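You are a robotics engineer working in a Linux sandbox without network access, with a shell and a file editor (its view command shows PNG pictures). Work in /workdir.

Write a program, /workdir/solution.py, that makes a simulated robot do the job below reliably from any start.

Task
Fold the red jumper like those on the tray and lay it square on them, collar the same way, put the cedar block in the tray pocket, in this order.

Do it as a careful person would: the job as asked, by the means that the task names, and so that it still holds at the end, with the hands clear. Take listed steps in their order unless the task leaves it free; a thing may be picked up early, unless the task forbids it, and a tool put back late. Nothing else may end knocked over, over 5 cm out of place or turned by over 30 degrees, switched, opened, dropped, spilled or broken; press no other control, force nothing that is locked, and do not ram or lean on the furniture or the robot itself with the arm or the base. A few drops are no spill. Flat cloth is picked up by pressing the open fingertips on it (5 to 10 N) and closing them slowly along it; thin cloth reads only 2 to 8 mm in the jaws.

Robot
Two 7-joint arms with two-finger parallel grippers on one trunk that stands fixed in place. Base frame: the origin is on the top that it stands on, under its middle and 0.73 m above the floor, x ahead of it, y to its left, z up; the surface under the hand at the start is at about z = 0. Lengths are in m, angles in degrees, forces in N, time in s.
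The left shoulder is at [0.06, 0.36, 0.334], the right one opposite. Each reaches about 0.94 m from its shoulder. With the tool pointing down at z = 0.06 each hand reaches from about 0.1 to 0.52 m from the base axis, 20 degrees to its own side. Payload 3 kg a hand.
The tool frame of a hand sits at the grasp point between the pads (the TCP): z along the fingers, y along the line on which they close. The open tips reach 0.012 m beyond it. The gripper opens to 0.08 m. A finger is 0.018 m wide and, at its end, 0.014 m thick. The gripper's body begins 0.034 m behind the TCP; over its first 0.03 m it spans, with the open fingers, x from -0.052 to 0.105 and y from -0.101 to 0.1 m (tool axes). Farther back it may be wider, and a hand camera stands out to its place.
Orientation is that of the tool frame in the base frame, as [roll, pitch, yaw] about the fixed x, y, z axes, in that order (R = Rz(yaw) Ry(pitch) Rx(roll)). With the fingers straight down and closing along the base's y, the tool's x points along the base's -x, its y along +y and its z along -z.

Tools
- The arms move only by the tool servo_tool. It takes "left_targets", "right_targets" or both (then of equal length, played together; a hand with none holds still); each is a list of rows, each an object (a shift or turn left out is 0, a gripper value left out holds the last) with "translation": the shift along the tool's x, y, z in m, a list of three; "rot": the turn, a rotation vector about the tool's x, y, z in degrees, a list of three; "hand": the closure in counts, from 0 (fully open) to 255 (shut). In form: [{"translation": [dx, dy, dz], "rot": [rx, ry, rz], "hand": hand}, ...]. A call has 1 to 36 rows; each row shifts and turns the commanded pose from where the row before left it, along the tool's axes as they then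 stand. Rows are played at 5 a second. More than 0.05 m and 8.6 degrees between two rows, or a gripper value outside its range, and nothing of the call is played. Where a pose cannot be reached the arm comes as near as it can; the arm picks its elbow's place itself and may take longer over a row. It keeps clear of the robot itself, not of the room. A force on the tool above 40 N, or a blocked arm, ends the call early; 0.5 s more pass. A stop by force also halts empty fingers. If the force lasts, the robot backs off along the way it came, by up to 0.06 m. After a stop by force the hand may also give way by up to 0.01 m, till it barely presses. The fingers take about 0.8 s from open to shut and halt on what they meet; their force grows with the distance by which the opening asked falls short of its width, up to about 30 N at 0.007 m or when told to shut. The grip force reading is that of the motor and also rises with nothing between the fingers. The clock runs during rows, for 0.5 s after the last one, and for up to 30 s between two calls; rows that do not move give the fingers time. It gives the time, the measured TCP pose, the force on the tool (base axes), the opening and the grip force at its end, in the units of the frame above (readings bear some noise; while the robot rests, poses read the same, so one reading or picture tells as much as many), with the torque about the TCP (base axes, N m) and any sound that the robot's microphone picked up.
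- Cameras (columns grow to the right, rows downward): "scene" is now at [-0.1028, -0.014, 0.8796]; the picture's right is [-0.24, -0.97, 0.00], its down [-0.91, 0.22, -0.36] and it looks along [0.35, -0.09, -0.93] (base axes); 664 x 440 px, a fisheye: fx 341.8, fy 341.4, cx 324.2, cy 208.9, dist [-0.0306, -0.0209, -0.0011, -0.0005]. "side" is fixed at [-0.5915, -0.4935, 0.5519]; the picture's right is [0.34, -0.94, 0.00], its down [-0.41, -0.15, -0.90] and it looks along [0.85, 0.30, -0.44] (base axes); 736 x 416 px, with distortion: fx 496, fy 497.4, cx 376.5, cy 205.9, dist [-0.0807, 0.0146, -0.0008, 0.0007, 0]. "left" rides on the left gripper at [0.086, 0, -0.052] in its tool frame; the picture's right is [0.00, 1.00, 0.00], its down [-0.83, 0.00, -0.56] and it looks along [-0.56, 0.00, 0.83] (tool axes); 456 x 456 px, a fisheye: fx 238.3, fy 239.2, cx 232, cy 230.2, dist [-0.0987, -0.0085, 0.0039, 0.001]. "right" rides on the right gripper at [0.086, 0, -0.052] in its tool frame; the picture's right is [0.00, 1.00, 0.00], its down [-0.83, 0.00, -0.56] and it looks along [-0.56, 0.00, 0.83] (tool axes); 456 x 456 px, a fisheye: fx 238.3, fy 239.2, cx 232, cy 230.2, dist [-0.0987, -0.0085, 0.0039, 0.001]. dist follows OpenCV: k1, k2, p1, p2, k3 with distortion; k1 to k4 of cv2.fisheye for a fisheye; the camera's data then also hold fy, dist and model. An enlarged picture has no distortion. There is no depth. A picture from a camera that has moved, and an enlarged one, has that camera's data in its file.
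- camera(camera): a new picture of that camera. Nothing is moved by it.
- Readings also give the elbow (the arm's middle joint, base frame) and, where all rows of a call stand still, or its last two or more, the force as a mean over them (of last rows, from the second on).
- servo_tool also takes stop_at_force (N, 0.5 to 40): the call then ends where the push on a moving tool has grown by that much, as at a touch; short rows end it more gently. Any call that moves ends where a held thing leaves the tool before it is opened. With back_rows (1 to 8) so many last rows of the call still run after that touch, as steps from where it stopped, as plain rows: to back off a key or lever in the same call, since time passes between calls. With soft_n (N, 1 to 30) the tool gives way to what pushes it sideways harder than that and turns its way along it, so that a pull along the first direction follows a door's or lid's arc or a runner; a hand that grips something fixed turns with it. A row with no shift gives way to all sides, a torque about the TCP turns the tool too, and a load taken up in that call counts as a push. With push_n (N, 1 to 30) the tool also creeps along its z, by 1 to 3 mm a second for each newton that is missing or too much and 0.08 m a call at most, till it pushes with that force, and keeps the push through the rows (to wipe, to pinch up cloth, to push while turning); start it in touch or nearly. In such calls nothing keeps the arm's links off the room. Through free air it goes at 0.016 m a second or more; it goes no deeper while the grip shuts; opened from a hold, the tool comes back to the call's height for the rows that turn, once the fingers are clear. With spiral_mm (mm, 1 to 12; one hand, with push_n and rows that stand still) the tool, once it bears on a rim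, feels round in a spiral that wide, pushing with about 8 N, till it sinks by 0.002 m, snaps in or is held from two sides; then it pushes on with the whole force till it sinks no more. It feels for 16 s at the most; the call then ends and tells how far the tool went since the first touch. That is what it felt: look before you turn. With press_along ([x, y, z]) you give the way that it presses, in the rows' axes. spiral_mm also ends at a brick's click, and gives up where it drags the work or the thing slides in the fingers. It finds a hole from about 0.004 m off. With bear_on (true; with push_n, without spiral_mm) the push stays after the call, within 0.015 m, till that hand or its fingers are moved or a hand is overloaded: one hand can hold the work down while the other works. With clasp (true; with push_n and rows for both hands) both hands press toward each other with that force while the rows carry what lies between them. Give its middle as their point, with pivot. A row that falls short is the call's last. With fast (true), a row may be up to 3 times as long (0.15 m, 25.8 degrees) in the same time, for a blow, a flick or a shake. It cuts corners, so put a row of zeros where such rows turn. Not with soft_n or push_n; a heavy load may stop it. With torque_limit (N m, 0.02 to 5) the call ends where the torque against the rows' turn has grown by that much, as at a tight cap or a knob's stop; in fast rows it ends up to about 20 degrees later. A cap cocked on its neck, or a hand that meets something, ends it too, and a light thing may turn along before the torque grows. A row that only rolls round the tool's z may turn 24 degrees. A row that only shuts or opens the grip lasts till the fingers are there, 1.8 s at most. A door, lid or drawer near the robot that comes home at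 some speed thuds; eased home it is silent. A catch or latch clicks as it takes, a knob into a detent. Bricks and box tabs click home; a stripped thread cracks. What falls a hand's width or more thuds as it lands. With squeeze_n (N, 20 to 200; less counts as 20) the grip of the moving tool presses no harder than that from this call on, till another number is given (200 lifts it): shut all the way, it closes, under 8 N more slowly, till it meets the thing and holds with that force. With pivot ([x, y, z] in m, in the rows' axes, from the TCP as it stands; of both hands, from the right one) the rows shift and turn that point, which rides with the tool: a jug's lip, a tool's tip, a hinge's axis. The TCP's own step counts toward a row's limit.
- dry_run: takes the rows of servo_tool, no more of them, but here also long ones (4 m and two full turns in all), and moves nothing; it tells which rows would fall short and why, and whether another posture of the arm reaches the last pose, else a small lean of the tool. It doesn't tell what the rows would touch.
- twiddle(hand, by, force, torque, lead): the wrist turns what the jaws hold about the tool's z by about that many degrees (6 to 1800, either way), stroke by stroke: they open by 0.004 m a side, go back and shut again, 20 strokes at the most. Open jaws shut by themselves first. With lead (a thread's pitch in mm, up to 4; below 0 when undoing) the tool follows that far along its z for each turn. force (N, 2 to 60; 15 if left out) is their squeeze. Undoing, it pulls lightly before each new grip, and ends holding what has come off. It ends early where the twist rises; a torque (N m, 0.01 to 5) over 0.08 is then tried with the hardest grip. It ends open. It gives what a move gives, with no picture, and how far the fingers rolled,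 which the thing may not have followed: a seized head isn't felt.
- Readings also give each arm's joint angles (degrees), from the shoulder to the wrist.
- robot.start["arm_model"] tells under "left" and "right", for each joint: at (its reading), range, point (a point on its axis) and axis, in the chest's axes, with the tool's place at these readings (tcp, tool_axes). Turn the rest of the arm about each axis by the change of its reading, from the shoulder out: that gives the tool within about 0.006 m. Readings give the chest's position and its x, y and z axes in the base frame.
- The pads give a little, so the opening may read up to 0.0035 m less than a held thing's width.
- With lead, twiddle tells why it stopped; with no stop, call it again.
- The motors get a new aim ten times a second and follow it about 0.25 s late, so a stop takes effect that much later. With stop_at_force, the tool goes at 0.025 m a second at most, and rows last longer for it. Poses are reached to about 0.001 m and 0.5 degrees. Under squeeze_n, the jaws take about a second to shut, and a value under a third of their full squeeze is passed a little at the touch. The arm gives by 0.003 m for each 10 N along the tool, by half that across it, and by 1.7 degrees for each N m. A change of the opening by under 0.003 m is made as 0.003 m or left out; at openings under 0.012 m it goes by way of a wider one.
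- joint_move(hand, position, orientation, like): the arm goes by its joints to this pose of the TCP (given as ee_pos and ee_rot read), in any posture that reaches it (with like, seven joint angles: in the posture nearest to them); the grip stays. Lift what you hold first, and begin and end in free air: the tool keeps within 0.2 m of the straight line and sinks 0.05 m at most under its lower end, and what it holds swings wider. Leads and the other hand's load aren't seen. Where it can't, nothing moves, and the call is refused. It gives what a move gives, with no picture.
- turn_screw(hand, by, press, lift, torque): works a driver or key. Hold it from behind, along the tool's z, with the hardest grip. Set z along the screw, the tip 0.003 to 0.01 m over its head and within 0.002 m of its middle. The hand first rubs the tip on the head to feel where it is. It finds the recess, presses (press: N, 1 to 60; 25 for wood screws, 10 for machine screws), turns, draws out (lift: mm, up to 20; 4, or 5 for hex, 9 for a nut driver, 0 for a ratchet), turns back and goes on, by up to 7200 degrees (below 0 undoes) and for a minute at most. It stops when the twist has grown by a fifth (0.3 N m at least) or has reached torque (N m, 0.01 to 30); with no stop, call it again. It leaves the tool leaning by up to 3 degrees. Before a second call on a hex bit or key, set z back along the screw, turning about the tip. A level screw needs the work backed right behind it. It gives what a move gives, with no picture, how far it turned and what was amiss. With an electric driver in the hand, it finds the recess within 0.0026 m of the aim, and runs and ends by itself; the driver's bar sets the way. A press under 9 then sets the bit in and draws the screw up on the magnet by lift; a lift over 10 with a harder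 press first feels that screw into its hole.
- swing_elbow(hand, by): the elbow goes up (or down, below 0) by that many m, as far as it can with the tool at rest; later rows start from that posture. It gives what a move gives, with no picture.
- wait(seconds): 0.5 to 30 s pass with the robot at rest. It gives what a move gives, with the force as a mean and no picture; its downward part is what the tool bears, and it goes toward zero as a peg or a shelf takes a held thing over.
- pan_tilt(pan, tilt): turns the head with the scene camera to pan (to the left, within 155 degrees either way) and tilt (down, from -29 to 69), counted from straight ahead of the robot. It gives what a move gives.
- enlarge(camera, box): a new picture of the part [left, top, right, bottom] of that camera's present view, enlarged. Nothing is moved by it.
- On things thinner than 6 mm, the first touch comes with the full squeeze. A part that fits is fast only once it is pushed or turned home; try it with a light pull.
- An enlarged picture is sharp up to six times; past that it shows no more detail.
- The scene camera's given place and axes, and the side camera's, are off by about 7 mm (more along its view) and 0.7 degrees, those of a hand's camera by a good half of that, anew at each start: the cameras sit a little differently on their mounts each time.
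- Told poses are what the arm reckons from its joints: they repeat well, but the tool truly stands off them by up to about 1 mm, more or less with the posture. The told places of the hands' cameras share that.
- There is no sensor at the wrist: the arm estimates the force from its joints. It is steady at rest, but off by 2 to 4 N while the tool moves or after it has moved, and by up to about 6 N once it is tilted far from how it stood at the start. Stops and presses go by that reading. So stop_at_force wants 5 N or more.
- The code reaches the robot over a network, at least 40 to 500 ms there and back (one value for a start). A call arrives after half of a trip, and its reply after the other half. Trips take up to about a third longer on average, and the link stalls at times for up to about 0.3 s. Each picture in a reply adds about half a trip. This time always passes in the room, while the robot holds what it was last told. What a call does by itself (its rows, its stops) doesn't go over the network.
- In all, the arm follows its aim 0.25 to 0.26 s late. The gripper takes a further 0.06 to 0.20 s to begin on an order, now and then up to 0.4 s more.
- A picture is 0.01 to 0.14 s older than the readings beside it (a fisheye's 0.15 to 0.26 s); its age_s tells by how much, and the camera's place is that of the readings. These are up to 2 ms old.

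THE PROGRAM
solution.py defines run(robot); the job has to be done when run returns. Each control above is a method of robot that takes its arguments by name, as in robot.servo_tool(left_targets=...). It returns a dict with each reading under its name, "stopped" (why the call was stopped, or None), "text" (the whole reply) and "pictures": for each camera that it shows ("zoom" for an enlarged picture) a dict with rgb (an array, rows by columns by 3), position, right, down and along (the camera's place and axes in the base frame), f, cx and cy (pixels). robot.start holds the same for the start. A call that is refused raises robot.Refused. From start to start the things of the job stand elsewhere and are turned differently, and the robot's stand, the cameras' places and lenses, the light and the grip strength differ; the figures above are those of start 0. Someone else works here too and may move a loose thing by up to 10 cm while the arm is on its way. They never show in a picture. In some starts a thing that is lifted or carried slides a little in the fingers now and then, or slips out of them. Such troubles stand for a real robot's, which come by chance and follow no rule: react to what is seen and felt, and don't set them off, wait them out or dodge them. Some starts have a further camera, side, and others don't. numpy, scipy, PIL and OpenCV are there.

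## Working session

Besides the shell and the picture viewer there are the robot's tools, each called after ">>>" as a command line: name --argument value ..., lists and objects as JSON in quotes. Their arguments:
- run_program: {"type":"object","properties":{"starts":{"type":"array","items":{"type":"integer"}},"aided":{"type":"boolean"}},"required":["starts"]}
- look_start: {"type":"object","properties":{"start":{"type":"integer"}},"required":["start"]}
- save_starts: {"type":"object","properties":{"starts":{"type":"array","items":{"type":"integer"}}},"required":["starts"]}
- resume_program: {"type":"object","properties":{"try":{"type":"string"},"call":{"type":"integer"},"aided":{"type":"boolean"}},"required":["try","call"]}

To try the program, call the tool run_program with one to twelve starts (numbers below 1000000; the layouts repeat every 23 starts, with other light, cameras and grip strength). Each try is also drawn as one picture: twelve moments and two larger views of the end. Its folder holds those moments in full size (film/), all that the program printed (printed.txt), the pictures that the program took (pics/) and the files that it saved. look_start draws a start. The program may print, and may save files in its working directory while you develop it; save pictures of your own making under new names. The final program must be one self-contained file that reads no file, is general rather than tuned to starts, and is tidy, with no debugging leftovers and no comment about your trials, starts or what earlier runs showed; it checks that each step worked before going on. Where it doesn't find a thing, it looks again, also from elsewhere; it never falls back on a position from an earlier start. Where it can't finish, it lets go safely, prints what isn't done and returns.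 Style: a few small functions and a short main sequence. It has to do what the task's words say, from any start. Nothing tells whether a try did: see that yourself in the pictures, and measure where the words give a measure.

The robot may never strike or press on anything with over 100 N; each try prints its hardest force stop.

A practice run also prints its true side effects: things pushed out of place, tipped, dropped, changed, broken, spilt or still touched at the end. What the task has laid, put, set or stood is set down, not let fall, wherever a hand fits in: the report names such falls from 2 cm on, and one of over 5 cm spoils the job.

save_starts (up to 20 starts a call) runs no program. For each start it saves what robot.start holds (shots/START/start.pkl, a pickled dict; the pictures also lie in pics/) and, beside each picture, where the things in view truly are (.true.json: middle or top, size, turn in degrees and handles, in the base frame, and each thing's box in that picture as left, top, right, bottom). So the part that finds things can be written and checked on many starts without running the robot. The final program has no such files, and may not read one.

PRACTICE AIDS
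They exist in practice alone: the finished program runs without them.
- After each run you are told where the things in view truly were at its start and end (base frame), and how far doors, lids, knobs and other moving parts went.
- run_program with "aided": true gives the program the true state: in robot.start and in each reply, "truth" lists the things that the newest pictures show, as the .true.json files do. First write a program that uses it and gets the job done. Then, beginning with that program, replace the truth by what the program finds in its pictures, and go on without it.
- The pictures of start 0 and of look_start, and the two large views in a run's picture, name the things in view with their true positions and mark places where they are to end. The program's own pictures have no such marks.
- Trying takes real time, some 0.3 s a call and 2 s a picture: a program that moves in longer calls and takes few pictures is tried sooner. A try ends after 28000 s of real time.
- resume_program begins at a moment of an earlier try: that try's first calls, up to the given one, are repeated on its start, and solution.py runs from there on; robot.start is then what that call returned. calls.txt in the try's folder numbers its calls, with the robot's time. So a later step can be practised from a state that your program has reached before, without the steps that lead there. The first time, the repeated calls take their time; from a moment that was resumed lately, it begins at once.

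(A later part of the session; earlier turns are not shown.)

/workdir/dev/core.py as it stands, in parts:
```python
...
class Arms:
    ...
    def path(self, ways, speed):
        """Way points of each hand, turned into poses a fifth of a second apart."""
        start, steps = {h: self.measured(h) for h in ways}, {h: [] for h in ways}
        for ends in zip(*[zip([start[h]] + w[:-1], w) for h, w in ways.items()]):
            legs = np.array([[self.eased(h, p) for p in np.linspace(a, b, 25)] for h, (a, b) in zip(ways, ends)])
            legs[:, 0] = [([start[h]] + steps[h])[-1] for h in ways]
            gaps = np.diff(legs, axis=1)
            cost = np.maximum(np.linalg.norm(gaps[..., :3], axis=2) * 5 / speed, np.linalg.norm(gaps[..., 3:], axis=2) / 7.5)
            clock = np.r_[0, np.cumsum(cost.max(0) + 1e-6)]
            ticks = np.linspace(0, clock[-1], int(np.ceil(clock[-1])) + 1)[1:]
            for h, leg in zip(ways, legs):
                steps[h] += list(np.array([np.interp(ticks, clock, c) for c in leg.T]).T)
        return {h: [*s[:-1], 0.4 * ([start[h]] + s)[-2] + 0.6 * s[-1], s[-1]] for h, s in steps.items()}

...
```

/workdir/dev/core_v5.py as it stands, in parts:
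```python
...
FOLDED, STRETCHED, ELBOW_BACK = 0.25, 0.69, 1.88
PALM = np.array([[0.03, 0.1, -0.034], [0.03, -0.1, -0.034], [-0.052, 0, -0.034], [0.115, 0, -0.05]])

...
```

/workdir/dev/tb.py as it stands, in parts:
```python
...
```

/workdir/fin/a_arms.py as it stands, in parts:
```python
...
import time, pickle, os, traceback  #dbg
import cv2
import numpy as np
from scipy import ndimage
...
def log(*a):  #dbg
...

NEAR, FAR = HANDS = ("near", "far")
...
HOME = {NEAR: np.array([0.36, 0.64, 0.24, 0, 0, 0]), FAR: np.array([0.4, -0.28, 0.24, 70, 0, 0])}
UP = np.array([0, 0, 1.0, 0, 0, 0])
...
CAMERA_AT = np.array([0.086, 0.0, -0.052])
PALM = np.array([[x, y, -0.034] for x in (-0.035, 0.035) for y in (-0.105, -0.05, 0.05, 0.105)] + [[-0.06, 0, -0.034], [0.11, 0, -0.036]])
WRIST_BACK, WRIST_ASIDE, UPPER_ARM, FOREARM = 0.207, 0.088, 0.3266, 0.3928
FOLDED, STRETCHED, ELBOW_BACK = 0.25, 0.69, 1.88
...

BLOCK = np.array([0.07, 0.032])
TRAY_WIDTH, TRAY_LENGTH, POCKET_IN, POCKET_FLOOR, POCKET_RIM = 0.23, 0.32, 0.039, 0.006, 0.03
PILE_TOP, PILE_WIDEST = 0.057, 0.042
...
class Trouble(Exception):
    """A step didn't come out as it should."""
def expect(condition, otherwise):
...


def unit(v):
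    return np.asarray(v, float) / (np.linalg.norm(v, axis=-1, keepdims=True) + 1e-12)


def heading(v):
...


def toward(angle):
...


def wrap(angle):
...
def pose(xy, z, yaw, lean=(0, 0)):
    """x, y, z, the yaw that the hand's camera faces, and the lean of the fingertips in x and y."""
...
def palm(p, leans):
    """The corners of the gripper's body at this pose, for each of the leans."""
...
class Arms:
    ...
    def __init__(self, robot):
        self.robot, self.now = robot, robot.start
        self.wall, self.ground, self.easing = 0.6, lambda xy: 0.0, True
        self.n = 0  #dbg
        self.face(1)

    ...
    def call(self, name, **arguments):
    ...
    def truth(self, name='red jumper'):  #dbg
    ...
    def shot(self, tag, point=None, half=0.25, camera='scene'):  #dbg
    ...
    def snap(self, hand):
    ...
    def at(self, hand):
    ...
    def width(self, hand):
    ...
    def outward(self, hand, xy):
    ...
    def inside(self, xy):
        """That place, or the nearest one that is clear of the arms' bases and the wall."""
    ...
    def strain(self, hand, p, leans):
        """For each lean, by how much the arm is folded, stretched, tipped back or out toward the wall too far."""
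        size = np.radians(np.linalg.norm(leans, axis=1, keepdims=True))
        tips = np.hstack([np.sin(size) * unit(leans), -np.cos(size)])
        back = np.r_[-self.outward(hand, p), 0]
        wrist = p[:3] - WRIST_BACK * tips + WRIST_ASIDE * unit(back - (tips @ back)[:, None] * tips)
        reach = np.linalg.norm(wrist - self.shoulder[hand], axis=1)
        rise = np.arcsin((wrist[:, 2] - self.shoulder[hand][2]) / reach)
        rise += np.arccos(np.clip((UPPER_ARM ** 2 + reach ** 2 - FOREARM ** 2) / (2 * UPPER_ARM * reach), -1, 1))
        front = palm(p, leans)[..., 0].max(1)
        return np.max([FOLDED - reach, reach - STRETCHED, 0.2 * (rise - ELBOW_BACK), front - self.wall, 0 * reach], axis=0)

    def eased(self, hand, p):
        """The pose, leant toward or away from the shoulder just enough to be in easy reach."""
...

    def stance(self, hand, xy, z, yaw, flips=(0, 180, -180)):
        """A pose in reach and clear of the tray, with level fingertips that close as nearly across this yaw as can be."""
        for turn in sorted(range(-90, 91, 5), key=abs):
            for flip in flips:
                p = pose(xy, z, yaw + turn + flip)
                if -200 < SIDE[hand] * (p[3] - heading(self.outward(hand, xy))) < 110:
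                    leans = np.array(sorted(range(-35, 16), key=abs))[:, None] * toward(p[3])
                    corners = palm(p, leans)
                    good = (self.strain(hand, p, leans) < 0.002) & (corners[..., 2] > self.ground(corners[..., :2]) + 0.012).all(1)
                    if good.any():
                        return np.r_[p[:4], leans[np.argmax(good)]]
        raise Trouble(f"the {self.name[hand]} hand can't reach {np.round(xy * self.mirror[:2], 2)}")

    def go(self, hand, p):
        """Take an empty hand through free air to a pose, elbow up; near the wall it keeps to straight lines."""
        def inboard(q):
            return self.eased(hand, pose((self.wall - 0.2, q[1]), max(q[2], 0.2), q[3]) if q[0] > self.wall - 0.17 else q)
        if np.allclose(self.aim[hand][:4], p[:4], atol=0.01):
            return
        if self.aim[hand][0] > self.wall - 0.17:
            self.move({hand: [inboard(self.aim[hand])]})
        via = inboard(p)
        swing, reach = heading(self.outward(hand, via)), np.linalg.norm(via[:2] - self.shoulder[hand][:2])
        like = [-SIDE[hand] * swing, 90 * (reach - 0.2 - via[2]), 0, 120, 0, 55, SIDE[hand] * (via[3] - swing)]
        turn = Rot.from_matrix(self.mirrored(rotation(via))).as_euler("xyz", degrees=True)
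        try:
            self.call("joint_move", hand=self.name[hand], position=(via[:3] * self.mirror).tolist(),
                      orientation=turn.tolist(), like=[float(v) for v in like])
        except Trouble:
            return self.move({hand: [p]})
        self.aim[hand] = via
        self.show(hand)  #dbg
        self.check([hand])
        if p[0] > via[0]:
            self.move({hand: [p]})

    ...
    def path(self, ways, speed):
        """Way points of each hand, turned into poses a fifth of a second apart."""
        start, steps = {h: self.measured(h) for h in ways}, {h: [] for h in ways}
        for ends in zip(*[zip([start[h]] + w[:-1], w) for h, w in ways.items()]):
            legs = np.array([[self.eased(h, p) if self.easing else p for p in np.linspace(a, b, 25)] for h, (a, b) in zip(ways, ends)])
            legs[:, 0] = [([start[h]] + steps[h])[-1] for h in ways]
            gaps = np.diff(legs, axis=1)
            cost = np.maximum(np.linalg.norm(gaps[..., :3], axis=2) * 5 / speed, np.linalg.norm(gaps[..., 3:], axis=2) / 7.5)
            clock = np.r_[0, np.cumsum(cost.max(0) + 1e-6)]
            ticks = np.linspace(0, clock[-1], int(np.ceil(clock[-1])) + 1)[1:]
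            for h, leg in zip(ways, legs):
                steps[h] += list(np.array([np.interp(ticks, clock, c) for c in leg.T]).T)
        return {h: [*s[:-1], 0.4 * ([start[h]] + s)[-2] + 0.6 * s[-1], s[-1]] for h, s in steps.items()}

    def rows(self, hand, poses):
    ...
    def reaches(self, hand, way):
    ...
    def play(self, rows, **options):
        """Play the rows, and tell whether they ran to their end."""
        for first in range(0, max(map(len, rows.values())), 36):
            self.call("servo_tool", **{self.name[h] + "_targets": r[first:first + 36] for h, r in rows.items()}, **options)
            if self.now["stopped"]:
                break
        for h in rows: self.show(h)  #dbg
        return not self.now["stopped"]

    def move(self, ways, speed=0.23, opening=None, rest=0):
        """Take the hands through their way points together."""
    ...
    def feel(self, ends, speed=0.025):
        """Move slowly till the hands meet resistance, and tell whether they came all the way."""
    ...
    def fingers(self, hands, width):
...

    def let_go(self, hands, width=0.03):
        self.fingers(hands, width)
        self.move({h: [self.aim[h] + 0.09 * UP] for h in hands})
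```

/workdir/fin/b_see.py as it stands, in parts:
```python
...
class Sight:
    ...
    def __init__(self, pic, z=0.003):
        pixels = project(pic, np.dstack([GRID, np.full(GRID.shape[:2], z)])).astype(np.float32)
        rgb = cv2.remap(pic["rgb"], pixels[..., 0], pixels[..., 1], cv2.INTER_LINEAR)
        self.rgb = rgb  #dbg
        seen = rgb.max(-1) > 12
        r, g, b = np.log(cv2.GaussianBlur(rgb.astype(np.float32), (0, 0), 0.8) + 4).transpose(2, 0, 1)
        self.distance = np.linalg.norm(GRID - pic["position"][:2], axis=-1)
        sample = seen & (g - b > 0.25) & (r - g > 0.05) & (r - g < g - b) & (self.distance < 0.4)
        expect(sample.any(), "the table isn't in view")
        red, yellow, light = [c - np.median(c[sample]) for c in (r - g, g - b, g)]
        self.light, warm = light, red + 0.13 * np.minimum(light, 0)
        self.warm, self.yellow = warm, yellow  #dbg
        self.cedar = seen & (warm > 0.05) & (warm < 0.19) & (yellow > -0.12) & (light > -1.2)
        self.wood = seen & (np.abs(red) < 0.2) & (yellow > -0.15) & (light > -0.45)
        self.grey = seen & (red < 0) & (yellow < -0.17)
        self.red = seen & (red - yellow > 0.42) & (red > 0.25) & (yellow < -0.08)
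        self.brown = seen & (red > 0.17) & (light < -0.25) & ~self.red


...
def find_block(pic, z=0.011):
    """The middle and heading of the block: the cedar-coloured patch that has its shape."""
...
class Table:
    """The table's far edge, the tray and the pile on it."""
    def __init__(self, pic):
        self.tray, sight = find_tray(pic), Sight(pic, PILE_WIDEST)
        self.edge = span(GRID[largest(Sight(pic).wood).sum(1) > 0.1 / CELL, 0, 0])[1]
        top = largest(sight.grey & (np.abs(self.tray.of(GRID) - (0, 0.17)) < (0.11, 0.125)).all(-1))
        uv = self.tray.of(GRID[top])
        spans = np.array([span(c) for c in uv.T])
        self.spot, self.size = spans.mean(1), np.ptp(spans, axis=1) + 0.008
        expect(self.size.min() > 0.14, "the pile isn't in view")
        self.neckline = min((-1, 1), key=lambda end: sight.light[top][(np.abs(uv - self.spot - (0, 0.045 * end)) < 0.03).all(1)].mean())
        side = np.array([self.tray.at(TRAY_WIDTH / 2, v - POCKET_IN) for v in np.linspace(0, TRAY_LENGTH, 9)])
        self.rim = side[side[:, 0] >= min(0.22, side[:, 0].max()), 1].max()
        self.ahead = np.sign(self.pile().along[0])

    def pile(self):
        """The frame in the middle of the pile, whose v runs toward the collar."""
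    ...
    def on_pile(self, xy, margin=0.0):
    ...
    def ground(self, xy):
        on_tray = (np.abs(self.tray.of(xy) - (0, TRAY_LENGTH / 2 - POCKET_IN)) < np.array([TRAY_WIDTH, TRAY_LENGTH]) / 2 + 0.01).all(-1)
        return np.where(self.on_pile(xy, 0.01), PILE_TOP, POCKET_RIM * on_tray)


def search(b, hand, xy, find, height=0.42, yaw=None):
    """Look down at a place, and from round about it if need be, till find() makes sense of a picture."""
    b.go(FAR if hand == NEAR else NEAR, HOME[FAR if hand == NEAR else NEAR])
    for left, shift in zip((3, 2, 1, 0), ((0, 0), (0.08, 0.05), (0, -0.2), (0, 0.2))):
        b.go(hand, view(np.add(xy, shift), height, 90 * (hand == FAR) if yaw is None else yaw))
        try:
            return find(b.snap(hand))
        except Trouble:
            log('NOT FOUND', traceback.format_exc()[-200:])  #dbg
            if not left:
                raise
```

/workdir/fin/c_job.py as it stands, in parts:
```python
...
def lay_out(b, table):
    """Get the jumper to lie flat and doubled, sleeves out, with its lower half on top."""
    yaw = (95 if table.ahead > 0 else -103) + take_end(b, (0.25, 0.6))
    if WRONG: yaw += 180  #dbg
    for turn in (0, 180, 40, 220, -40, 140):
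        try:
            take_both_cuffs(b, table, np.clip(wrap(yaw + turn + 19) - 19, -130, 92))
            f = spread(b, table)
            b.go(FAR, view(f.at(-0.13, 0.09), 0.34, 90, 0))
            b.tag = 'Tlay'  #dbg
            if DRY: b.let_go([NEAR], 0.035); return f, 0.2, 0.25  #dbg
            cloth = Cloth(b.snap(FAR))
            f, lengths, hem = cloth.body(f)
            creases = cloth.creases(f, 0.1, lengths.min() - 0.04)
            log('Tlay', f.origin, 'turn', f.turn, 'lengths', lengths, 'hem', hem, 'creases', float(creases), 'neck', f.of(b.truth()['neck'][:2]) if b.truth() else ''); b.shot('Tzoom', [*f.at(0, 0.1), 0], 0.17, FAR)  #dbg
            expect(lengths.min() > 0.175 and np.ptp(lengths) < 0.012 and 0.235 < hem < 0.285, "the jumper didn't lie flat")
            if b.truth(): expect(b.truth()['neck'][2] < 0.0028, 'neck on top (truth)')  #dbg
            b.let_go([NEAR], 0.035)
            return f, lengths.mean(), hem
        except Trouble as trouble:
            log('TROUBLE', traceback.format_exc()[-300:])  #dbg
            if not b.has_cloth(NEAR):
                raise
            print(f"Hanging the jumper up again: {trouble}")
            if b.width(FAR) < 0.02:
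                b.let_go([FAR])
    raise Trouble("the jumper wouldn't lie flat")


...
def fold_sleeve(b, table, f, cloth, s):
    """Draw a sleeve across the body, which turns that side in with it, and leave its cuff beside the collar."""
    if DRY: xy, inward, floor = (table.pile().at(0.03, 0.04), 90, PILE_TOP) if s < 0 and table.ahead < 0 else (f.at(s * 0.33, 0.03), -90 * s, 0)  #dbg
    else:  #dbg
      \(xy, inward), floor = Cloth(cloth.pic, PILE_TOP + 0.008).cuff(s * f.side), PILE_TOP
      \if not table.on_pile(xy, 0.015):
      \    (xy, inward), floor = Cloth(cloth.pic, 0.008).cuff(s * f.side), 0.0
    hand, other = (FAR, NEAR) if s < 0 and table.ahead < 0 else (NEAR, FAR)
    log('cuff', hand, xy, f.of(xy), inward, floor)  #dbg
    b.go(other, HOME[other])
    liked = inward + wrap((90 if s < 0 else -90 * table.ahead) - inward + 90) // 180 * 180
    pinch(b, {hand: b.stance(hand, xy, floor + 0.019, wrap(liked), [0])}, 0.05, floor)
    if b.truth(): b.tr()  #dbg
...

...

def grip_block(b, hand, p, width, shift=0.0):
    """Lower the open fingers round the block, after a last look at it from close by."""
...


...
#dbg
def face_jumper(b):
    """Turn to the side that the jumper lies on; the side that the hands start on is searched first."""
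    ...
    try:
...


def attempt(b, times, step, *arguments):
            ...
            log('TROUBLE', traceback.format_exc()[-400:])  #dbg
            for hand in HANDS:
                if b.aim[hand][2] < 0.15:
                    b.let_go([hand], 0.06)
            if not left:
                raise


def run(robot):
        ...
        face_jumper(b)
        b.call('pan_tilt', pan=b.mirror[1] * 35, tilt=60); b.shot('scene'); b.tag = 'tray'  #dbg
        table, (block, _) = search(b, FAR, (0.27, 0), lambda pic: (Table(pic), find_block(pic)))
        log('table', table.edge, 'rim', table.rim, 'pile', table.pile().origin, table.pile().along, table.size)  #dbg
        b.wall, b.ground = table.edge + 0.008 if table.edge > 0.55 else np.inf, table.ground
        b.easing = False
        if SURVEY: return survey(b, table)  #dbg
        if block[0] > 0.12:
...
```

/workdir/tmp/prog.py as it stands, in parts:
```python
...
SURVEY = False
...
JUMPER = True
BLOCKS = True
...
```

View /workdir/tmp/m.png

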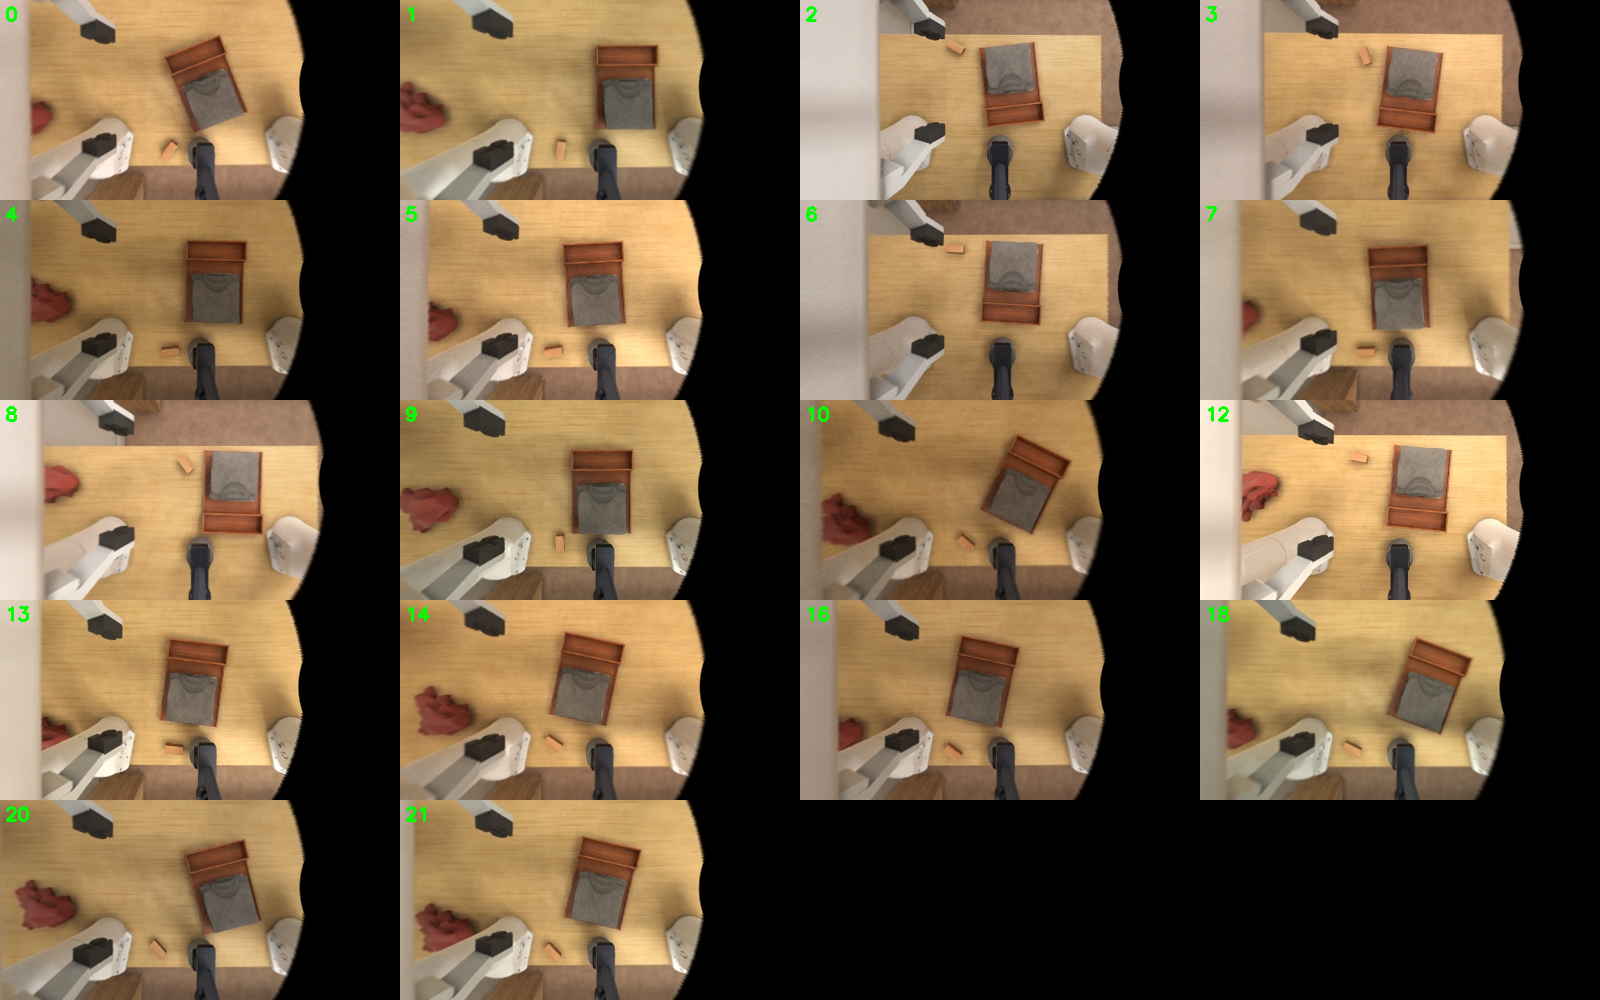

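```bash
cd /workdir; python3 - <<'E'
import pickle
print([pickle.load(open(f'shots/{s}/start.pkl','rb'))['head pan, tilt'] for s in range(0,26)])
E
cp -r fin dev/fin_v1
python3 - <<'E'
p='/workdir/fin/c_job.py'; s=open(p).read()
a=s.index('def grip_block'); b=s.index('def face_jumper')
s=s[:a]+'''def first_in_reach(b, hand, poses, above):
    """The first of the poses that the hand can come down to from this far above, and leave again."""
    for p in poses:
        if b.clear(hand, p, p[None, 4:], -0.008)[0] and b.reaches(hand, [p + above * UP, p, p + above * UP, b.aim[hand]]):
            log('chosen', hand, p)  #dbg
            return p
    raise Trouble(f"the {b.name[hand]} hand can't get there with the block")


def take_block(b, hand, xy, angle, skews, leans):
    """Grip the block, by its sides (skew 0) or its ends (90), and lift it; tells how the hand leans to keep it level."""
    b.go(other(hand), HOME[other(hand)])
    entry = b.eased(hand, pose((max(xy[0], 0.27), xy[1]), 0.2, heading(b.outward(hand, (0.4, xy[1])))))
    b.go(hand, entry)
    grips = [(2 * min(abs(skew), abs(skew - 90) + 12) + lean + 2 * abs(tip) + 0.1 * abs(angle + skew + flip - entry[3]), angle + skew + flip, lean, tip)
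             for skew in skews for flip in (-360, -180, 0, 180) for lean in leans for tip in (0, 10, -10)[:len(leans)]]
    p = first_in_reach(b, hand, [pose(xy, BLOCK_GRIP, yaw, tip * toward(yaw + 90) - lean * toward(yaw))
                                 for _, yaw, lean, tip in sorted(grips) if abs(yaw - entry[3]) < 115], 0.06)
    b.move({hand: [p + 0.06 * UP]}, opening=0.08)
    b.tag = 'block'  #dbg
    xy, _ = find_block(b.snap(hand))
    if b.truth('cedar block'): log('block true', b.truth('cedar block')['centre'], b.truth('cedar block')['yaw'])  #dbg
    expect(np.linalg.norm(xy - p[:2]) < 0.02, "the block isn't where it was")
    for aside in (0, 0.005, -0.005):
        p[:2] = xy + aside * toward(p[3] + 90)
        b.move({hand: [p + 0.025 * UP]})
        if b.feel({hand: p}) or b.at(hand)[2] < p[2] + 0.004:
            b.fingers([hand], 0)
            expect(np.abs(b.width(hand) - BLOCK).min() < 0.005, "the fingers missed the block")
            b.move({hand: [p + 0.06 * UP, entry]}, speed=0.18)
            return -p[4:] @ toward(p[3])
        b.move({hand: [b.aim[hand] + 0.015 * UP]})
    raise Trouble("the fingers landed on the block")


def set_block(b, hand, places):
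    """Carry the block to the first of the poses that is in reach, lower it till it stands, and let go."""
    p = first_in_reach(b, hand, places, 0.14)
    b.move({hand: [p + 0.14 * UP, p + 0.035 * UP]}, speed=0.18)
    expect(b.width(hand) > 0.015, "the block slipped out")
    b.feel({hand: p - 0.002 * UP})
    expect(b.at(hand)[2] < p[2] + 0.008, "the block didn't come down all the way")
    b.let_go([hand], min(b.width(hand) + 0.025, 0.08), 0.14)


def park_block(b, table, near):
    """Move the block out of the jumper's way, to where it is easy to take by its ends."""
    b.tag = 'blockview'  #dbg
    xy, angle = search(b, FAR, near, find_block)
    hand = NEAR if xy[1] > min(0, 0.15 - 1.3 * xy[0]) else FAR
    lean = take_block(b, hand, xy, angle, (0, 15, -15, 30, -30, 40, -40, 90), range(0, 45, 5))
    yaws = b.aim[hand][3] + np.array([0, 30, -30, 60, -60, 90, -90, 120])
    set_block(b, hand, [pose(table.park, BLOCK_GRIP, yaw, -lean * toward(yaw)) for yaw in yaws])


def pocket_block(b, table):
    """Take the block by its ends and set it down in the tray's pocket."""
    b.tag = 'blockview'  #dbg
    take_block(b, NEAR, *search(b, FAR, table.park, find_block), [90], [0])
    yaw = wrap(heading(table.tray.along) + 90) - 90
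    set_block(b, NEAR, [pose(table.tray.at(u, 0), BLOCK_GRIP + POCKET_FLOOR, yaw + turn) for turn in (0, 12, -12) for u in (0, -0.04, 0.04)])


'''+s[b:]
a=s.index("        b.easing = False\n        if SURVEY"); b=s.index("    except Trouble as trouble:\n        log('GAVE UP'")
s=s[:a]+'''        b.folded = 0.21
        attempt(b, 3, park_block, table, (0.27, 0.05))
        b.folded = FOLDED
        b.call('pan_tilt', pan=b.mirror[1] * 35, tilt=60); b.shot('scene')  #dbg
        if JUMPER:  #dbg
          \\attempt(b, 1, put_jumper, table)
        table.top = PILE_TOP + 0.04
        if not BLOCKS: return  #dbg
        b.call('pan_tilt', pan=0, tilt=60)  #dbg
        attempt(b, 2, pocket_block, table)
        b.tag = 'pocket'; search(b, FAR, (0.27, 0), find_tray)  #dbg
'''+s[b:]
s=s.replace("        b.call('pan_tilt', pan=b.mirror[1] * 35, tilt=60); b.shot('scene'); b.tag = 'tray'  #dbg\n","        b.call(\"pan_tilt\", pan=0, tilt=60)\n        b.tag = 'tray'  #dbg\n")
s=s.replace("table, (block, _) = search(b, FAR, (0.27, 0), lambda pic: (Table(pic), find_block(pic)))","table = search(b, FAR, (0.27, 0), Table)")
s=s.replace('''            for hand in HANDS:
                if b.aim[hand][2] < 0.15:
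                    b.let_go([hand], 0.06)
''','''            b.put_down()
''')
s=s.replace("    hand, other = (FAR, NEAR) if s < 0 and table.ahead < 0 else (NEAR, FAR)\n","    hand = FAR if s < 0 and table.ahead < 0 else NEAR\n").replace("b.go(other, HOME[other])","b.go(other(hand), HOME[other(hand)])")
open(p,'w').write(s)

p='/workdir/fin/a_arms.py'; s=open(p).read()
s=s.replace("[-0.06, 0, -0.034]","[-0.052, 0, -0.034]")
s=s.replace("BLOCK = np.array([0.07, 0.032])","BLOCK, BLOCK_GRIP = np.array([0.07, 0.032]), 0.02")
s=s.replace("self.wall, self.ground, self.easing = 0.6, lambda xy: 0.0, True","self.wall, self.ground, self.folded = 0.6, lambda xy: 0.0, FOLDED")
s=s.replace("np.max([FOLDED - reach,","np.max([self.folded - reach,").replace("self.eased(h, p) if self.easing else p for p","self.eased(h, p) for p")
s=s.replace("def unit(v):",'''def other(hand):
    return FAR if hand == NEAR else NEAR


def unit(v):''')
s=s.replace('''                    corners = palm(p, leans)
                    good = (self.strain(hand, p, leans) < 0.002) & (corners[..., 2] > self.ground(corners[..., :2]) + 0.012).all(1)
''','''                    good = self.clear(hand, p, leans, 0.012)
''')
s=s.replace("    def stance(self",'''    def clear(self, hand, p, leans, margin):
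        """For each lean, whether the pose is in easy reach with the gripper's body this far above tray and pile."""
        corners = palm(p, leans)
        return (self.strain(hand, p, leans) < 0.002) & (corners[..., 2] > self.ground(corners[..., :2]) + margin).all(1)

    def stance(self''')
s=s.replace('''        via = inboard(p)
''','''        via = inboard(p)
        ends = [self.aim[hand][:2] - self.shoulder[hand][:2], via[:2] - self.shoulder[hand][:2]]
        arc = np.linspace(*np.linalg.norm(ends, axis=1)) * toward(np.linspace(*map(heading, ends)))[0]
        if self.shoulder[hand][0] + arc.max() > self.wall - 0.16:
            self.move({hand: [via]})
''')
s=s.replace('''    def let_go(self, hands, width=0.03):
        self.fingers(hands, width)
        self.move({h: [self.aim[h] + 0.09 * UP] for h in hands})''','''    def let_go(self, hands, width=0.03, rise=0.09):
        self.fingers(hands, width)
        self.move({h: [self.aim[h] + rise * UP] for h in hands})

    def put_down(self):
        """Lower whatever the hands hold till it rests, let go of it, and take the hands out of the way."""
        for hand in HANDS:
            with suppress(Trouble):
                if self.shut[hand] and self.width(hand) > 0.001:
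                    low = self.aim[hand] + (self.ground(self.aim[hand][:2]) + BLOCK_GRIP - self.aim[hand][2]) * UP
                    self.move({hand: [low + 0.04 * UP]})
                    self.feel({hand: low})
            with suppress(Trouble):
                self.fingers([hand], min(self.width(hand) + 0.03, 0.08))
                if self.aim[hand][2] < 0.15:
                    self.move({hand: [self.aim[hand] + 0.05 * UP, pose(self.inside(self.aim[hand] + 0.1 * (self.aim[hand][0] < 0.15)), 0.2, self.aim[hand][3])]})''')
s=s.replace("import cv2\n","from contextlib import suppress\n\nimport cv2\n")
s=s.replace("        self.n = 0  #dbg","        self.shut = dict.fromkeys(HANDS, False)\n        self.n = 0  #dbg")
s=s.replace('''        """Play the rows, and tell whether they ran to their end."""
''','''        """Play the rows, and tell whether they ran to their end."""
        self.shut.update({h: row["hand"] == 255 for h in rows for row in rows[h] if "hand" in row})
''')
open(p,'w').write(s)

p='/workdir/fin/b_see.py'; s=open(p).read()
s=s.replace("b.go(FAR if hand == NEAR else NEAR, HOME[FAR if hand == NEAR else NEAR])","b.go(other(hand), HOME[other(hand)])")
s=s.replace("        self.ahead = np.sign(self.pile().along[0])\n","""        self.ahead, self.top = np.sign(self.pile().along[0]), PILE_TOP
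        x = min(self.edge - 0.055, 0.38)
        side = np.array([self.tray.at(-TRAY_WIDTH / 2, v - POCKET_IN) for v in np.linspace(0, TRAY_LENGTH, 9)])
        self.park = np.array([x, max(side[np.argmin(np.abs(side[:, 0] - x)), 1] - 0.12, -0.35)])
""")
s=s.replace("np.where(self.on_pile(xy, 0.01), PILE_TOP, POCKET_RIM * on_tray)","np.where(self.on_pile(xy, 0.01), self.top, POCKET_RIM * on_tray)")
s=s.replace("(warm < 0.19) & (yellow > -0.12) & (light > -1.2)","(warm < 0.17) & (yellow > -0.14) & (light > -1.0)")
open(p,'w').write(s)
E
grep -n "survey\|easing" fin/*.py; python3 fin/make.py tmp; python3 dev/tb.py 022,023 tray,blockview,block,pocket | grep "MISS\|, 0\.0.*\]))$" | cut -c1-200; python3 fin/make.py JUMPER=False
```

```text
[[-13.7, 68.8], [-26.1, 68.8], [17.7, 54.6], [17.8, 62.5], [-27.0, 56.8], [-33.0, 46.5], [23.7, 68.8], [-48.4, 65.4], [48.5, 68.8], [-37.0, 51.1], [-7.2, 68.8], [-44.9, 68.8], [28.3, 68.8], [-57.1, 68.8], [-23.8, 68.8], [33.8, 62.7], [-55.7, 68.8], [47.9, 68.8], [-22.8, 65.6], [35.0, 68.8], [-43.0, 68.8], [-26.5, 55.4], [-38.6, 68.8], [-37.8, 51.6], [-51.3, 68.8], [38.2, 59.6]]
877 lines
023_start16/009_tray.pkl warm [0.1  0.13] yel [-0.02 -0.  ] light [-0.06  0.  ] (array([-3.,  3.]), 1, array([0.004, 0.017]))
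877 lines
```

>>> run_program --starts '[0,1,5,9,13,14,18,21,8,19,26,12]' --aided true

```text
start 0: the program ran to its end; ended at 104 s after 93 calls; force stops 0; side effects: cedar block was let fall 4 cm into its place; picture: runs/024_start0/film.png
truly, at the start (base frame, m): red jumper middle [0.144, -0.689, 0.023], its own corners (two of the hem, then the upper outer ends) [[0.121, -0.622, 0.003], [0.22, -0.787, 0.003], [0.138, -0.76, 0.035], [0.118, -0.665, 0.001]], the middle of its top edge [0.207, -0.698, 0.004], 19% lying open; cedar block middle [0.006, -0.122, 0.011], turned 39.0 degrees; tray pocket top [0.372, -0.019, 0.006], turned -111.0 degrees; knitwear tray middle [0.259, 0.025, 0.015], turned -111.0 degrees
truly, at the end (base frame, m): red jumper middle [0.144, -0.689, 0.023], its own corners (two of the hem, then the upper outer ends) [[0.121, -0.622, 0.003], [0.22, -0.787, 0.003], [0.138, -0.76, 0.035], [0.118, -0.665, 0.001]], the middle of its top edge [0.207, -0.698, 0.004], 19% lying open; cedar block middle [0.264, -0.115, 0.019], turned -47.0 degrees; tray pocket top [0.372, -0.018, 0.006], turned -111.0 degrees; folded grey jumper middle [0.203, 0.043, 0.044], turned -110.0 degrees; knitwear tray middle [0.259, 0.026, 0.015], turned -111.0 degrees; folded cream jumper middle [0.208, 0.046, 0.019], turned -113.0 degrees
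Not done: the fingers landed on the block

start 1: the program ran to its end; ended at 130 s after 80 calls; force stops 0; side effects: none; picture: runs/024_start1/film.png
truly, at the start (base frame, m): red jumper middle [0.163, -0.692, 0.023], its own corners (two of the hem, then the upper outer ends) [[0.114, -0.642, 0.003], [0.275, -0.747, 0.003], [0.189, -0.759, 0.035], [0.13, -0.682, 0.001]], the middle of its top edge [0.224, -0.673, 0.004], 19% lying open; cedar block middle [0.013, -0.156, 0.011], turned 9.0 degrees; tray pocket top [0.369, 0.094, 0.006], turned -90.0 degrees
truly, at the end (base frame, m): red jumper middle [0.163, -0.692, 0.023], its own corners (two of the hem, then the upper outer ends) [[0.114, -0.642, 0.003], [0.275, -0.747, 0.003], [0.189, -0.759, 0.035], [0.13, -0.682, 0.001]], the middle of its top edge [0.224, -0.673, 0.004], 19% lying open; cedar block middle [0.268, -0.162, 0.011], turned 30.0 degrees; tray pocket top [0.369, 0.094, 0.006], turned -90.0 degrees; folded grey jumper middle [0.19, 0.09, 0.044], turned -89.0 degrees; knitwear tray middle [0.248, 0.095, 0.015], turned -90.0 degrees; folded cream jumper middle [0.196, 0.098, 0.019], turned -92.0 degrees
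Not done: the right hand can't get there with the block

start 5: the program ran to its end; ended at 87 s after 51 calls; force stops 2, the hardest at 49 N; side effects: none; picture: runs/024_start5/film.png
truly, at the start (base frame, m): red jumper middle [0.126, -0.657, 0.023], its own corners (two of the hem, then the upper outer ends) [[0.093, -0.595, 0.003], [0.217, -0.742, 0.003], [0.131, -0.729, 0.035], [0.097, -0.638, 0.001]], the middle of its top edge [0.189, -0.656, 0.004], 19% lying open; cedar block middle [0.004, -0.183, 0.011], turned 82.0 degrees; tray pocket top [0.383, -0.03, 0.006], turned -93.0 degrees; knitwear tray middle [0.262, -0.023, 0.015], turned -93.0 degrees; folded grey jumper middle [0.204, -0.025, 0.044], turned -92.0 degrees; folded cream jumper middle [0.213, -0.017, 0.019], turned -95.0 degrees
truly, at the end (base frame, m): red jumper middle [0.126, -0.657, 0.023], its own corners (two of the hem, then the upper outer ends) [[0.093, -0.595, 0.003], [0.217, -0.742, 0.003], [0.131, -0.729, 0.035], [0.097, -0.638, 0.001]], the middle of its top edge [0.189, -0.656, 0.004], 19% lying open; cedar block middle [0.379, 0.207, 0.011], turned -62.0 degrees; tray pocket top [0.383, -0.03, 0.006], turned -93.0 degrees; knitwear tray middle [0.262, -0.023, 0.015], turned -93.0 degrees; folded grey jumper middle [0.204, -0.025, 0.044], turned -92.0 degrees; folded cream jumper middle [0.213, -0.017, 0.019], turned -95.0 degrees
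Not done: a hand fell short

start 9: the program ran to its end; ended at 124 s after 85 calls; force stops 0; side effects: none; picture: runs/024_start9/film.png
truly, at the start (base frame, m): red jumper middle [0.181, -0.647, 0.023], its own corners (two of the hem, then the upper outer ends) [[0.169, -0.578, 0.003], [0.24, -0.756, 0.003], [0.163, -0.717, 0.035], [0.159, -0.62, 0.001]], the middle of its top edge [0.241, -0.666, 0.004], 19% lying open; cedar block middle [0.031, -0.15, 0.011], turned 177.0 degrees; tray pocket top [0.35, 0.006, 0.006], turned -91.0 degrees; knitwear tray middle [0.229, 0.007, 0.015], turned -91.0 degrees; folded grey jumper middle [0.171, 0.002, 0.044], turned -89.0 degrees; folded cream jumper middle [0.177, 0.01, 0.019], turned -92.0 degrees
truly, at the end (base frame, m): red jumper middle [0.181, -0.647, 0.023], its own corners (two of the hem, then the upper outer ends) [[0.169, -0.578, 0.003], [0.24, -0.756, 0.003], [0.163, -0.717, 0.035], [0.159, -0.62, 0.001]], the middle of its top edge [0.241, -0.666, 0.004], 19% lying open; cedar block middle [0.267, -0.18, 0.011], turned -154.0 degrees; tray pocket top [0.35, 0.007, 0.006], turned -91.0 degrees; folded grey jumper middle [0.171, 0.003, 0.044], turned -89.0 degrees; knitwear tray middle [0.229, 0.008, 0.015], turned -91.0 degrees; folded cream jumper middle [0.177, 0.011, 0.019], turned -92.0 degrees
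Not done: the right hand can't get there with the block

start 13: the program ran to its end; ended at 98 s after 63 calls; force stops 1, the hardest at 40 N; side effects: none; picture: runs/024_start13/film.png
truly, at the start (base frame, m): red jumper middle [0.056, -0.617, 0.023], its own corners (two of the hem, then the upper outer ends) [[0.022, -0.556, 0.003], [0.148, -0.701, 0.003], [0.062, -0.689, 0.035], [0.026, -0.599, 0.001]], the middle of its top edge [0.119, -0.615, 0.004], 19% lying open; cedar block middle [0.006, -0.107, 0.011], turned -84.0 degrees; tray pocket top [0.384, -0.019, 0.006], turned -83.0 degrees; knitwear tray middle [0.263, -0.033, 0.015], turned -83.0 degrees; folded grey jumper middle [0.206, -0.046, 0.044], turned -82.0 degrees; folded cream jumper middle [0.209, -0.03, 0.019], turned -84.0 degrees
truly, at the end (base frame, m): red jumper middle [0.056, -0.617, 0.023], its own corners (two of the hem, then the upper outer ends) [[0.022, -0.556, 0.003], [0.148, -0.701, 0.003], [0.062, -0.689, 0.035], [0.026, -0.599, 0.001]], the middle of its top edge [0.119, -0.615, 0.004], 19% lying open; cedar block middle [0.272, -0.104, 0.068], turned -143.0 degrees; tray pocket top [0.384, -0.019, 0.006], turned -83.0 degrees; folded grey jumper middle [0.207, -0.046, 0.044], turned -82.0 degrees; folded cream jumper middle [0.209, -0.03, 0.019], turned -84.0 degrees; knitwear tray middle [0.263, -0.033, 0.015], turned -83.0 degrees
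Not done: the cedar block isn't in view

start 14: the program ran to its end; ended at 85 s after 53 calls; force stops 3, the hardest at 40 N; side effects: none; picture: runs/024_start14/film.png
truly, at the start (base frame, m): red jumper middle [0.149, -0.587, 0.023], its own corners (two of the hem, then the upper outer ends) [[0.107, -0.531, 0.003], [0.252, -0.657, 0.003], [0.165, -0.657, 0.035], [0.118, -0.573, 0.001]], the middle of its top edge [0.212, -0.576, 0.004], 19% lying open; cedar block middle [0.034, -0.174, 0.011], turned -56.0 degrees; tray pocket top [0.396, -0.024, 0.006], turned -78.0 degrees; knitwear tray middle [0.278, -0.05, 0.015], turned -78.0 degrees
truly, at the end (base frame, m): red jumper middle [0.149, -0.587, 0.023], its own corners (two of the hem, then the upper outer ends) [[0.107, -0.531, 0.003], [0.252, -0.657, 0.003], [0.165, -0.657, 0.035], [0.118, -0.573, 0.001]], the middle of its top edge [0.212, -0.576, 0.004], 19% lying open; cedar block middle [0.375, 0.194, 0.011], turned 178.0 degrees; tray pocket top [0.396, -0.024, 0.006], turned -78.0 degrees; knitwear tray middle [0.278, -0.05, 0.015], turned -78.0 degrees; folded grey jumper middle [0.222, -0.067, 0.044], turned -77.0 degrees; folded cream jumper middle [0.223, -0.046, 0.019], turned -79.0 degrees
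Not done: stopped in row 3 (right hand): the force on the tool passed its limit at 40 N (the readings are from after the stop); the commanded pose is now the measured one

start 18: the program ran to its end; ended at 117 s after 63 calls; force stops 0; side effects: none; picture: runs/024_start18/film.png
truly, at the start (base frame, m): red jumper middle [0.098, -0.665, 0.023], its own corners (two of the hem, then the upper outer ends) [[0.056, -0.609, 0.003], [0.201, -0.735, 0.003], [0.114, -0.735, 0.035], [0.067, -0.651, 0.001]], the middle of its top edge [0.161, -0.654, 0.004], 19% lying open; cedar block middle [0.013, -0.188, 0.011], turned -63.0 degrees; tray pocket top [0.368, 0.154, 0.006], turned -69.0 degrees
truly, at the end (base frame, m): red jumper middle [0.098, -0.665, 0.023], its own corners (two of the hem, then the upper outer ends) [[0.056, -0.609, 0.003], [0.201, -0.735, 0.003], [0.114, -0.735, 0.035], [0.067, -0.651, 0.001]], the middle of its top edge [0.161, -0.654, 0.004], 19% lying open; cedar block middle [0.27, -0.195, 0.011], turned -155.0 degrees; tray pocket top [0.368, 0.154, 0.006], turned -69.0 degrees; knitwear tray middle [0.254, 0.111, 0.015], turned -69.0 degrees; folded grey jumper middle [0.202, 0.086, 0.044], turned -68.0 degrees; folded cream jumper middle [0.202, 0.105, 0.019], turned -71.0 degrees
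Not done: the right hand can't get there with the block

start 21: the program ran to its end; ended at 114 s after 72 calls; force stops 0; side effects: cedar block was let fall 2 cm into its place; picture: runs/024_start21/film.png
truly, at the start (base frame, m): red jumper middle [0.085, -0.594, 0.023], its own corners (two of the hem, then the upper outer ends) [[0.048, -0.535, 0.003], [0.183, -0.672, 0.003], [0.096, -0.665, 0.035], [0.055, -0.577, 0.001]], the middle of its top edge [0.149, -0.589, 0.004], 19% lying open; cedar block middle [-0.004, -0.186, 0.011], turned -44.0 degrees; tray pocket top [0.377, 0.033, 0.006], turned -77.0 degrees; knitwear tray middle [0.259, 0.005, 0.015], turned -77.0 degrees
truly, at the end (base frame, m): red jumper middle [0.085, -0.594, 0.023], its own corners (two of the hem, then the upper outer ends) [[0.048, -0.535, 0.003], [0.183, -0.672, 0.003], [0.096, -0.665, 0.035], [0.055, -0.577, 0.001]], the middle of its top edge [0.149, -0.589, 0.004], 19% lying open; cedar block middle [0.263, -0.188, 0.011], turned -166.0 degrees; tray pocket top [0.377, 0.033, 0.006], turned -77.0 degrees; folded grey jumper middle [0.204, -0.013, 0.044], turned -76.0 degrees; folded cream jumper middle [0.205, 0.008, 0.019], turned -78.0 degrees; knitwear tray middle [0.259, 0.005, 0.015], turned -77.0 degrees
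Not done: stopped in row 4 (right hand): the held thing left the tool; the commanded pose is now the measured one

start 8: the program ran to its end; ended at 84 s after 52 calls; force stops 0; side effects: none; picture: runs/024_start8/film.png
truly, at the start (base frame, m): red jumper middle [0.258, 0.582, 0.023], its own corners (two of the hem, then the upper outer ends) [[0.291, 0.521, 0.003], [0.166, 0.667, 0.003], [0.252, 0.654, 0.035], [0.287, 0.564, 0.001]], the middle of its top edge [0.194, 0.581, 0.004], 19% lying open; cedar block middle [0.339, 0.055, 0.011], turned 35.0 degrees; tray pocket top [0.112, -0.125, 0.006], turned 88.0 degrees; folded grey jumper middle [0.291, -0.126, 0.044], turned 89.0 degrees; folded cream jumper middle [0.284, -0.133, 0.019], turned 87.0 degrees
truly, at the end (base frame, m): red jumper middle [0.258, 0.582, 0.023], its own corners (two of the hem, then the upper outer ends) [[0.291, 0.521, 0.003], [0.166, 0.667, 0.003], [0.252, 0.654, 0.035], [0.287, 0.564, 0.001]], the middle of its top edge [0.194, 0.581, 0.004], 19% lying open; cedar block middle [0.341, 0.057, 0.011], turned -42.0 degrees; tray pocket top [0.112, -0.125, 0.006], turned 88.0 degrees; folded grey jumper middle [0.291, -0.126, 0.044], turned 89.0 degrees; folded cream jumper middle [0.284, -0.133, 0.019], turned 87.0 degrees; knitwear tray middle [0.233, -0.129, 0.015], turned 88.0 degrees
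Not done: the cedar block isn't in view

start 19: the program ran to its end; ended at 68 s after 57 calls; force stops 0; side effects: none; picture: runs/024_start19/film.png
truly, at the start (base frame, m): red jumper middle [0.216, 0.577, 0.023], its own corners (two of the hem, then the upper outer ends) [[0.257, 0.52, 0.003], [0.114, 0.649, 0.003], [0.201, 0.647, 0.035], [0.248, 0.563, 0.001]], the middle of its top edge [0.153, 0.567, 0.004], 19% lying open; cedar block middle [0.376, 0.154, 0.011], turned 99.0 degrees; tray pocket top [0.111, -0.036, 0.006], turned 87.0 degrees; folded grey jumper middle [0.29, -0.041, 0.044], turned 88.0 degrees; folded cream jumper middle [0.282, -0.048, 0.019], turned 85.0 degrees
truly, at the end (base frame, m): red jumper middle [0.216, 0.577, 0.023], its own corners (two of the hem, then the upper outer ends) [[0.257, 0.52, 0.003], [0.114, 0.649, 0.003], [0.201, 0.647, 0.035], [0.248, 0.563, 0.001]], the middle of its top edge [0.153, 0.567, 0.004], 19% lying open; cedar block middle [0.371, 0.163, 0.011], turned 148.0 degrees; tray pocket top [0.111, -0.036, 0.006], turned 87.0 degrees; folded grey jumper middle [0.29, -0.041, 0.044], turned 88.0 degrees; folded cream jumper middle [0.282, -0.048, 0.019], turned 85.0 degrees; knitwear tray middle [0.232, -0.043, 0.015], turned 87.0 degrees
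Not done: the cedar block isn't in view

start 26: the program ran to its end; ended at 92 s after 70 calls; force stops 0; side effects: none; picture: runs/024_start26/film.png
truly, at the start (base frame, m): red jumper middle [0.287, 0.67, 0.023], its own corners (two of the hem, then the upper outer ends) [[0.311, 0.604, 0.003], [0.208, 0.766, 0.003], [0.291, 0.741, 0.035], [0.313, 0.647, 0.001]], the middle of its top edge [0.223, 0.677, 0.004], 19% lying open; cedar block middle [0.371, 0.134, 0.011], turned 21.0 degrees; tray pocket top [0.12, -0.032, 0.006], turned 83.0 degrees; folded grey jumper middle [0.299, -0.048, 0.044], turned 84.0 degrees; folded cream jumper middle [0.291, -0.055, 0.019], turned 82.0 degrees; knitwear tray middle [0.241, -0.046, 0.015], turned 83.0 degrees
truly, at the end (base frame, m): red jumper middle [0.287, 0.67, 0.023], its own corners (two of the hem, then the upper outer ends) [[0.311, 0.604, 0.003], [0.208, 0.766, 0.003], [0.291, 0.741, 0.035], [0.313, 0.647, 0.001]], the middle of its top edge [0.223, 0.677, 0.004], 19% lying open; cedar block middle [0.384, 0.138, 0.011], turned -33.0 degrees; tray pocket top [0.12, -0.032, 0.006], turned 83.0 degrees; folded grey jumper middle [0.299, -0.048, 0.044], turned 84.0 degrees; folded cream jumper middle [0.291, -0.055, 0.019], turned 82.0 degrees; knitwear tray middle [0.241, -0.046, 0.015], turned 83.0 degrees
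Not done: the left hand can't get there with the block

start 12: the program ran to its end; ended at 115 s after 85 calls; force stops 0; side effects: none; picture: runs/024_start12/film.png
truly, at the start (base frame, m): red jumper middle [0.232, 0.577, 0.023], its own corners (two of the hem, then the upper outer ends) [[0.287, 0.534, 0.003], [0.114, 0.618, 0.003], [0.198, 0.64, 0.035], [0.266, 0.572, 0.001]], the middle of its top edge [0.174, 0.551, 0.004], 19% lying open; cedar block middle [0.37, 0.164, 0.011], turned 79.0 degrees; tray pocket top [0.134, -0.065, 0.006], turned 85.0 degrees; folded grey jumper middle [0.313, -0.076, 0.044], turned 86.0 degrees; folded cream jumper middle [0.304, -0.083, 0.019], turned 83.0 degrees; knitwear tray middle [0.255, -0.076, 0.015], turned 85.0 degrees
truly, at the end (base frame, m): red jumper middle [0.232, 0.577, 0.023], its own corners (two of the hem, then the upper outer ends) [[0.287, 0.534, 0.003], [0.114, 0.618, 0.003], [0.198, 0.64, 0.035], [0.266, 0.572, 0.001]], the middle of its top edge [0.174, 0.551, 0.004], 19% lying open; cedar block middle [0.363, 0.181, 0.011], turned 151.0 degrees; tray pocket top [0.134, -0.065, 0.006], turned 85.0 degrees; folded grey jumper middle [0.313, -0.076, 0.044], turned 86.0 degrees; folded cream jumper middle [0.304, -0.083, 0.019], turned 83.0 degrees; knitwear tray middle [0.255, -0.076, 0.015], turned 85.0 degrees
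Not done: the left hand can't get there with the block
```

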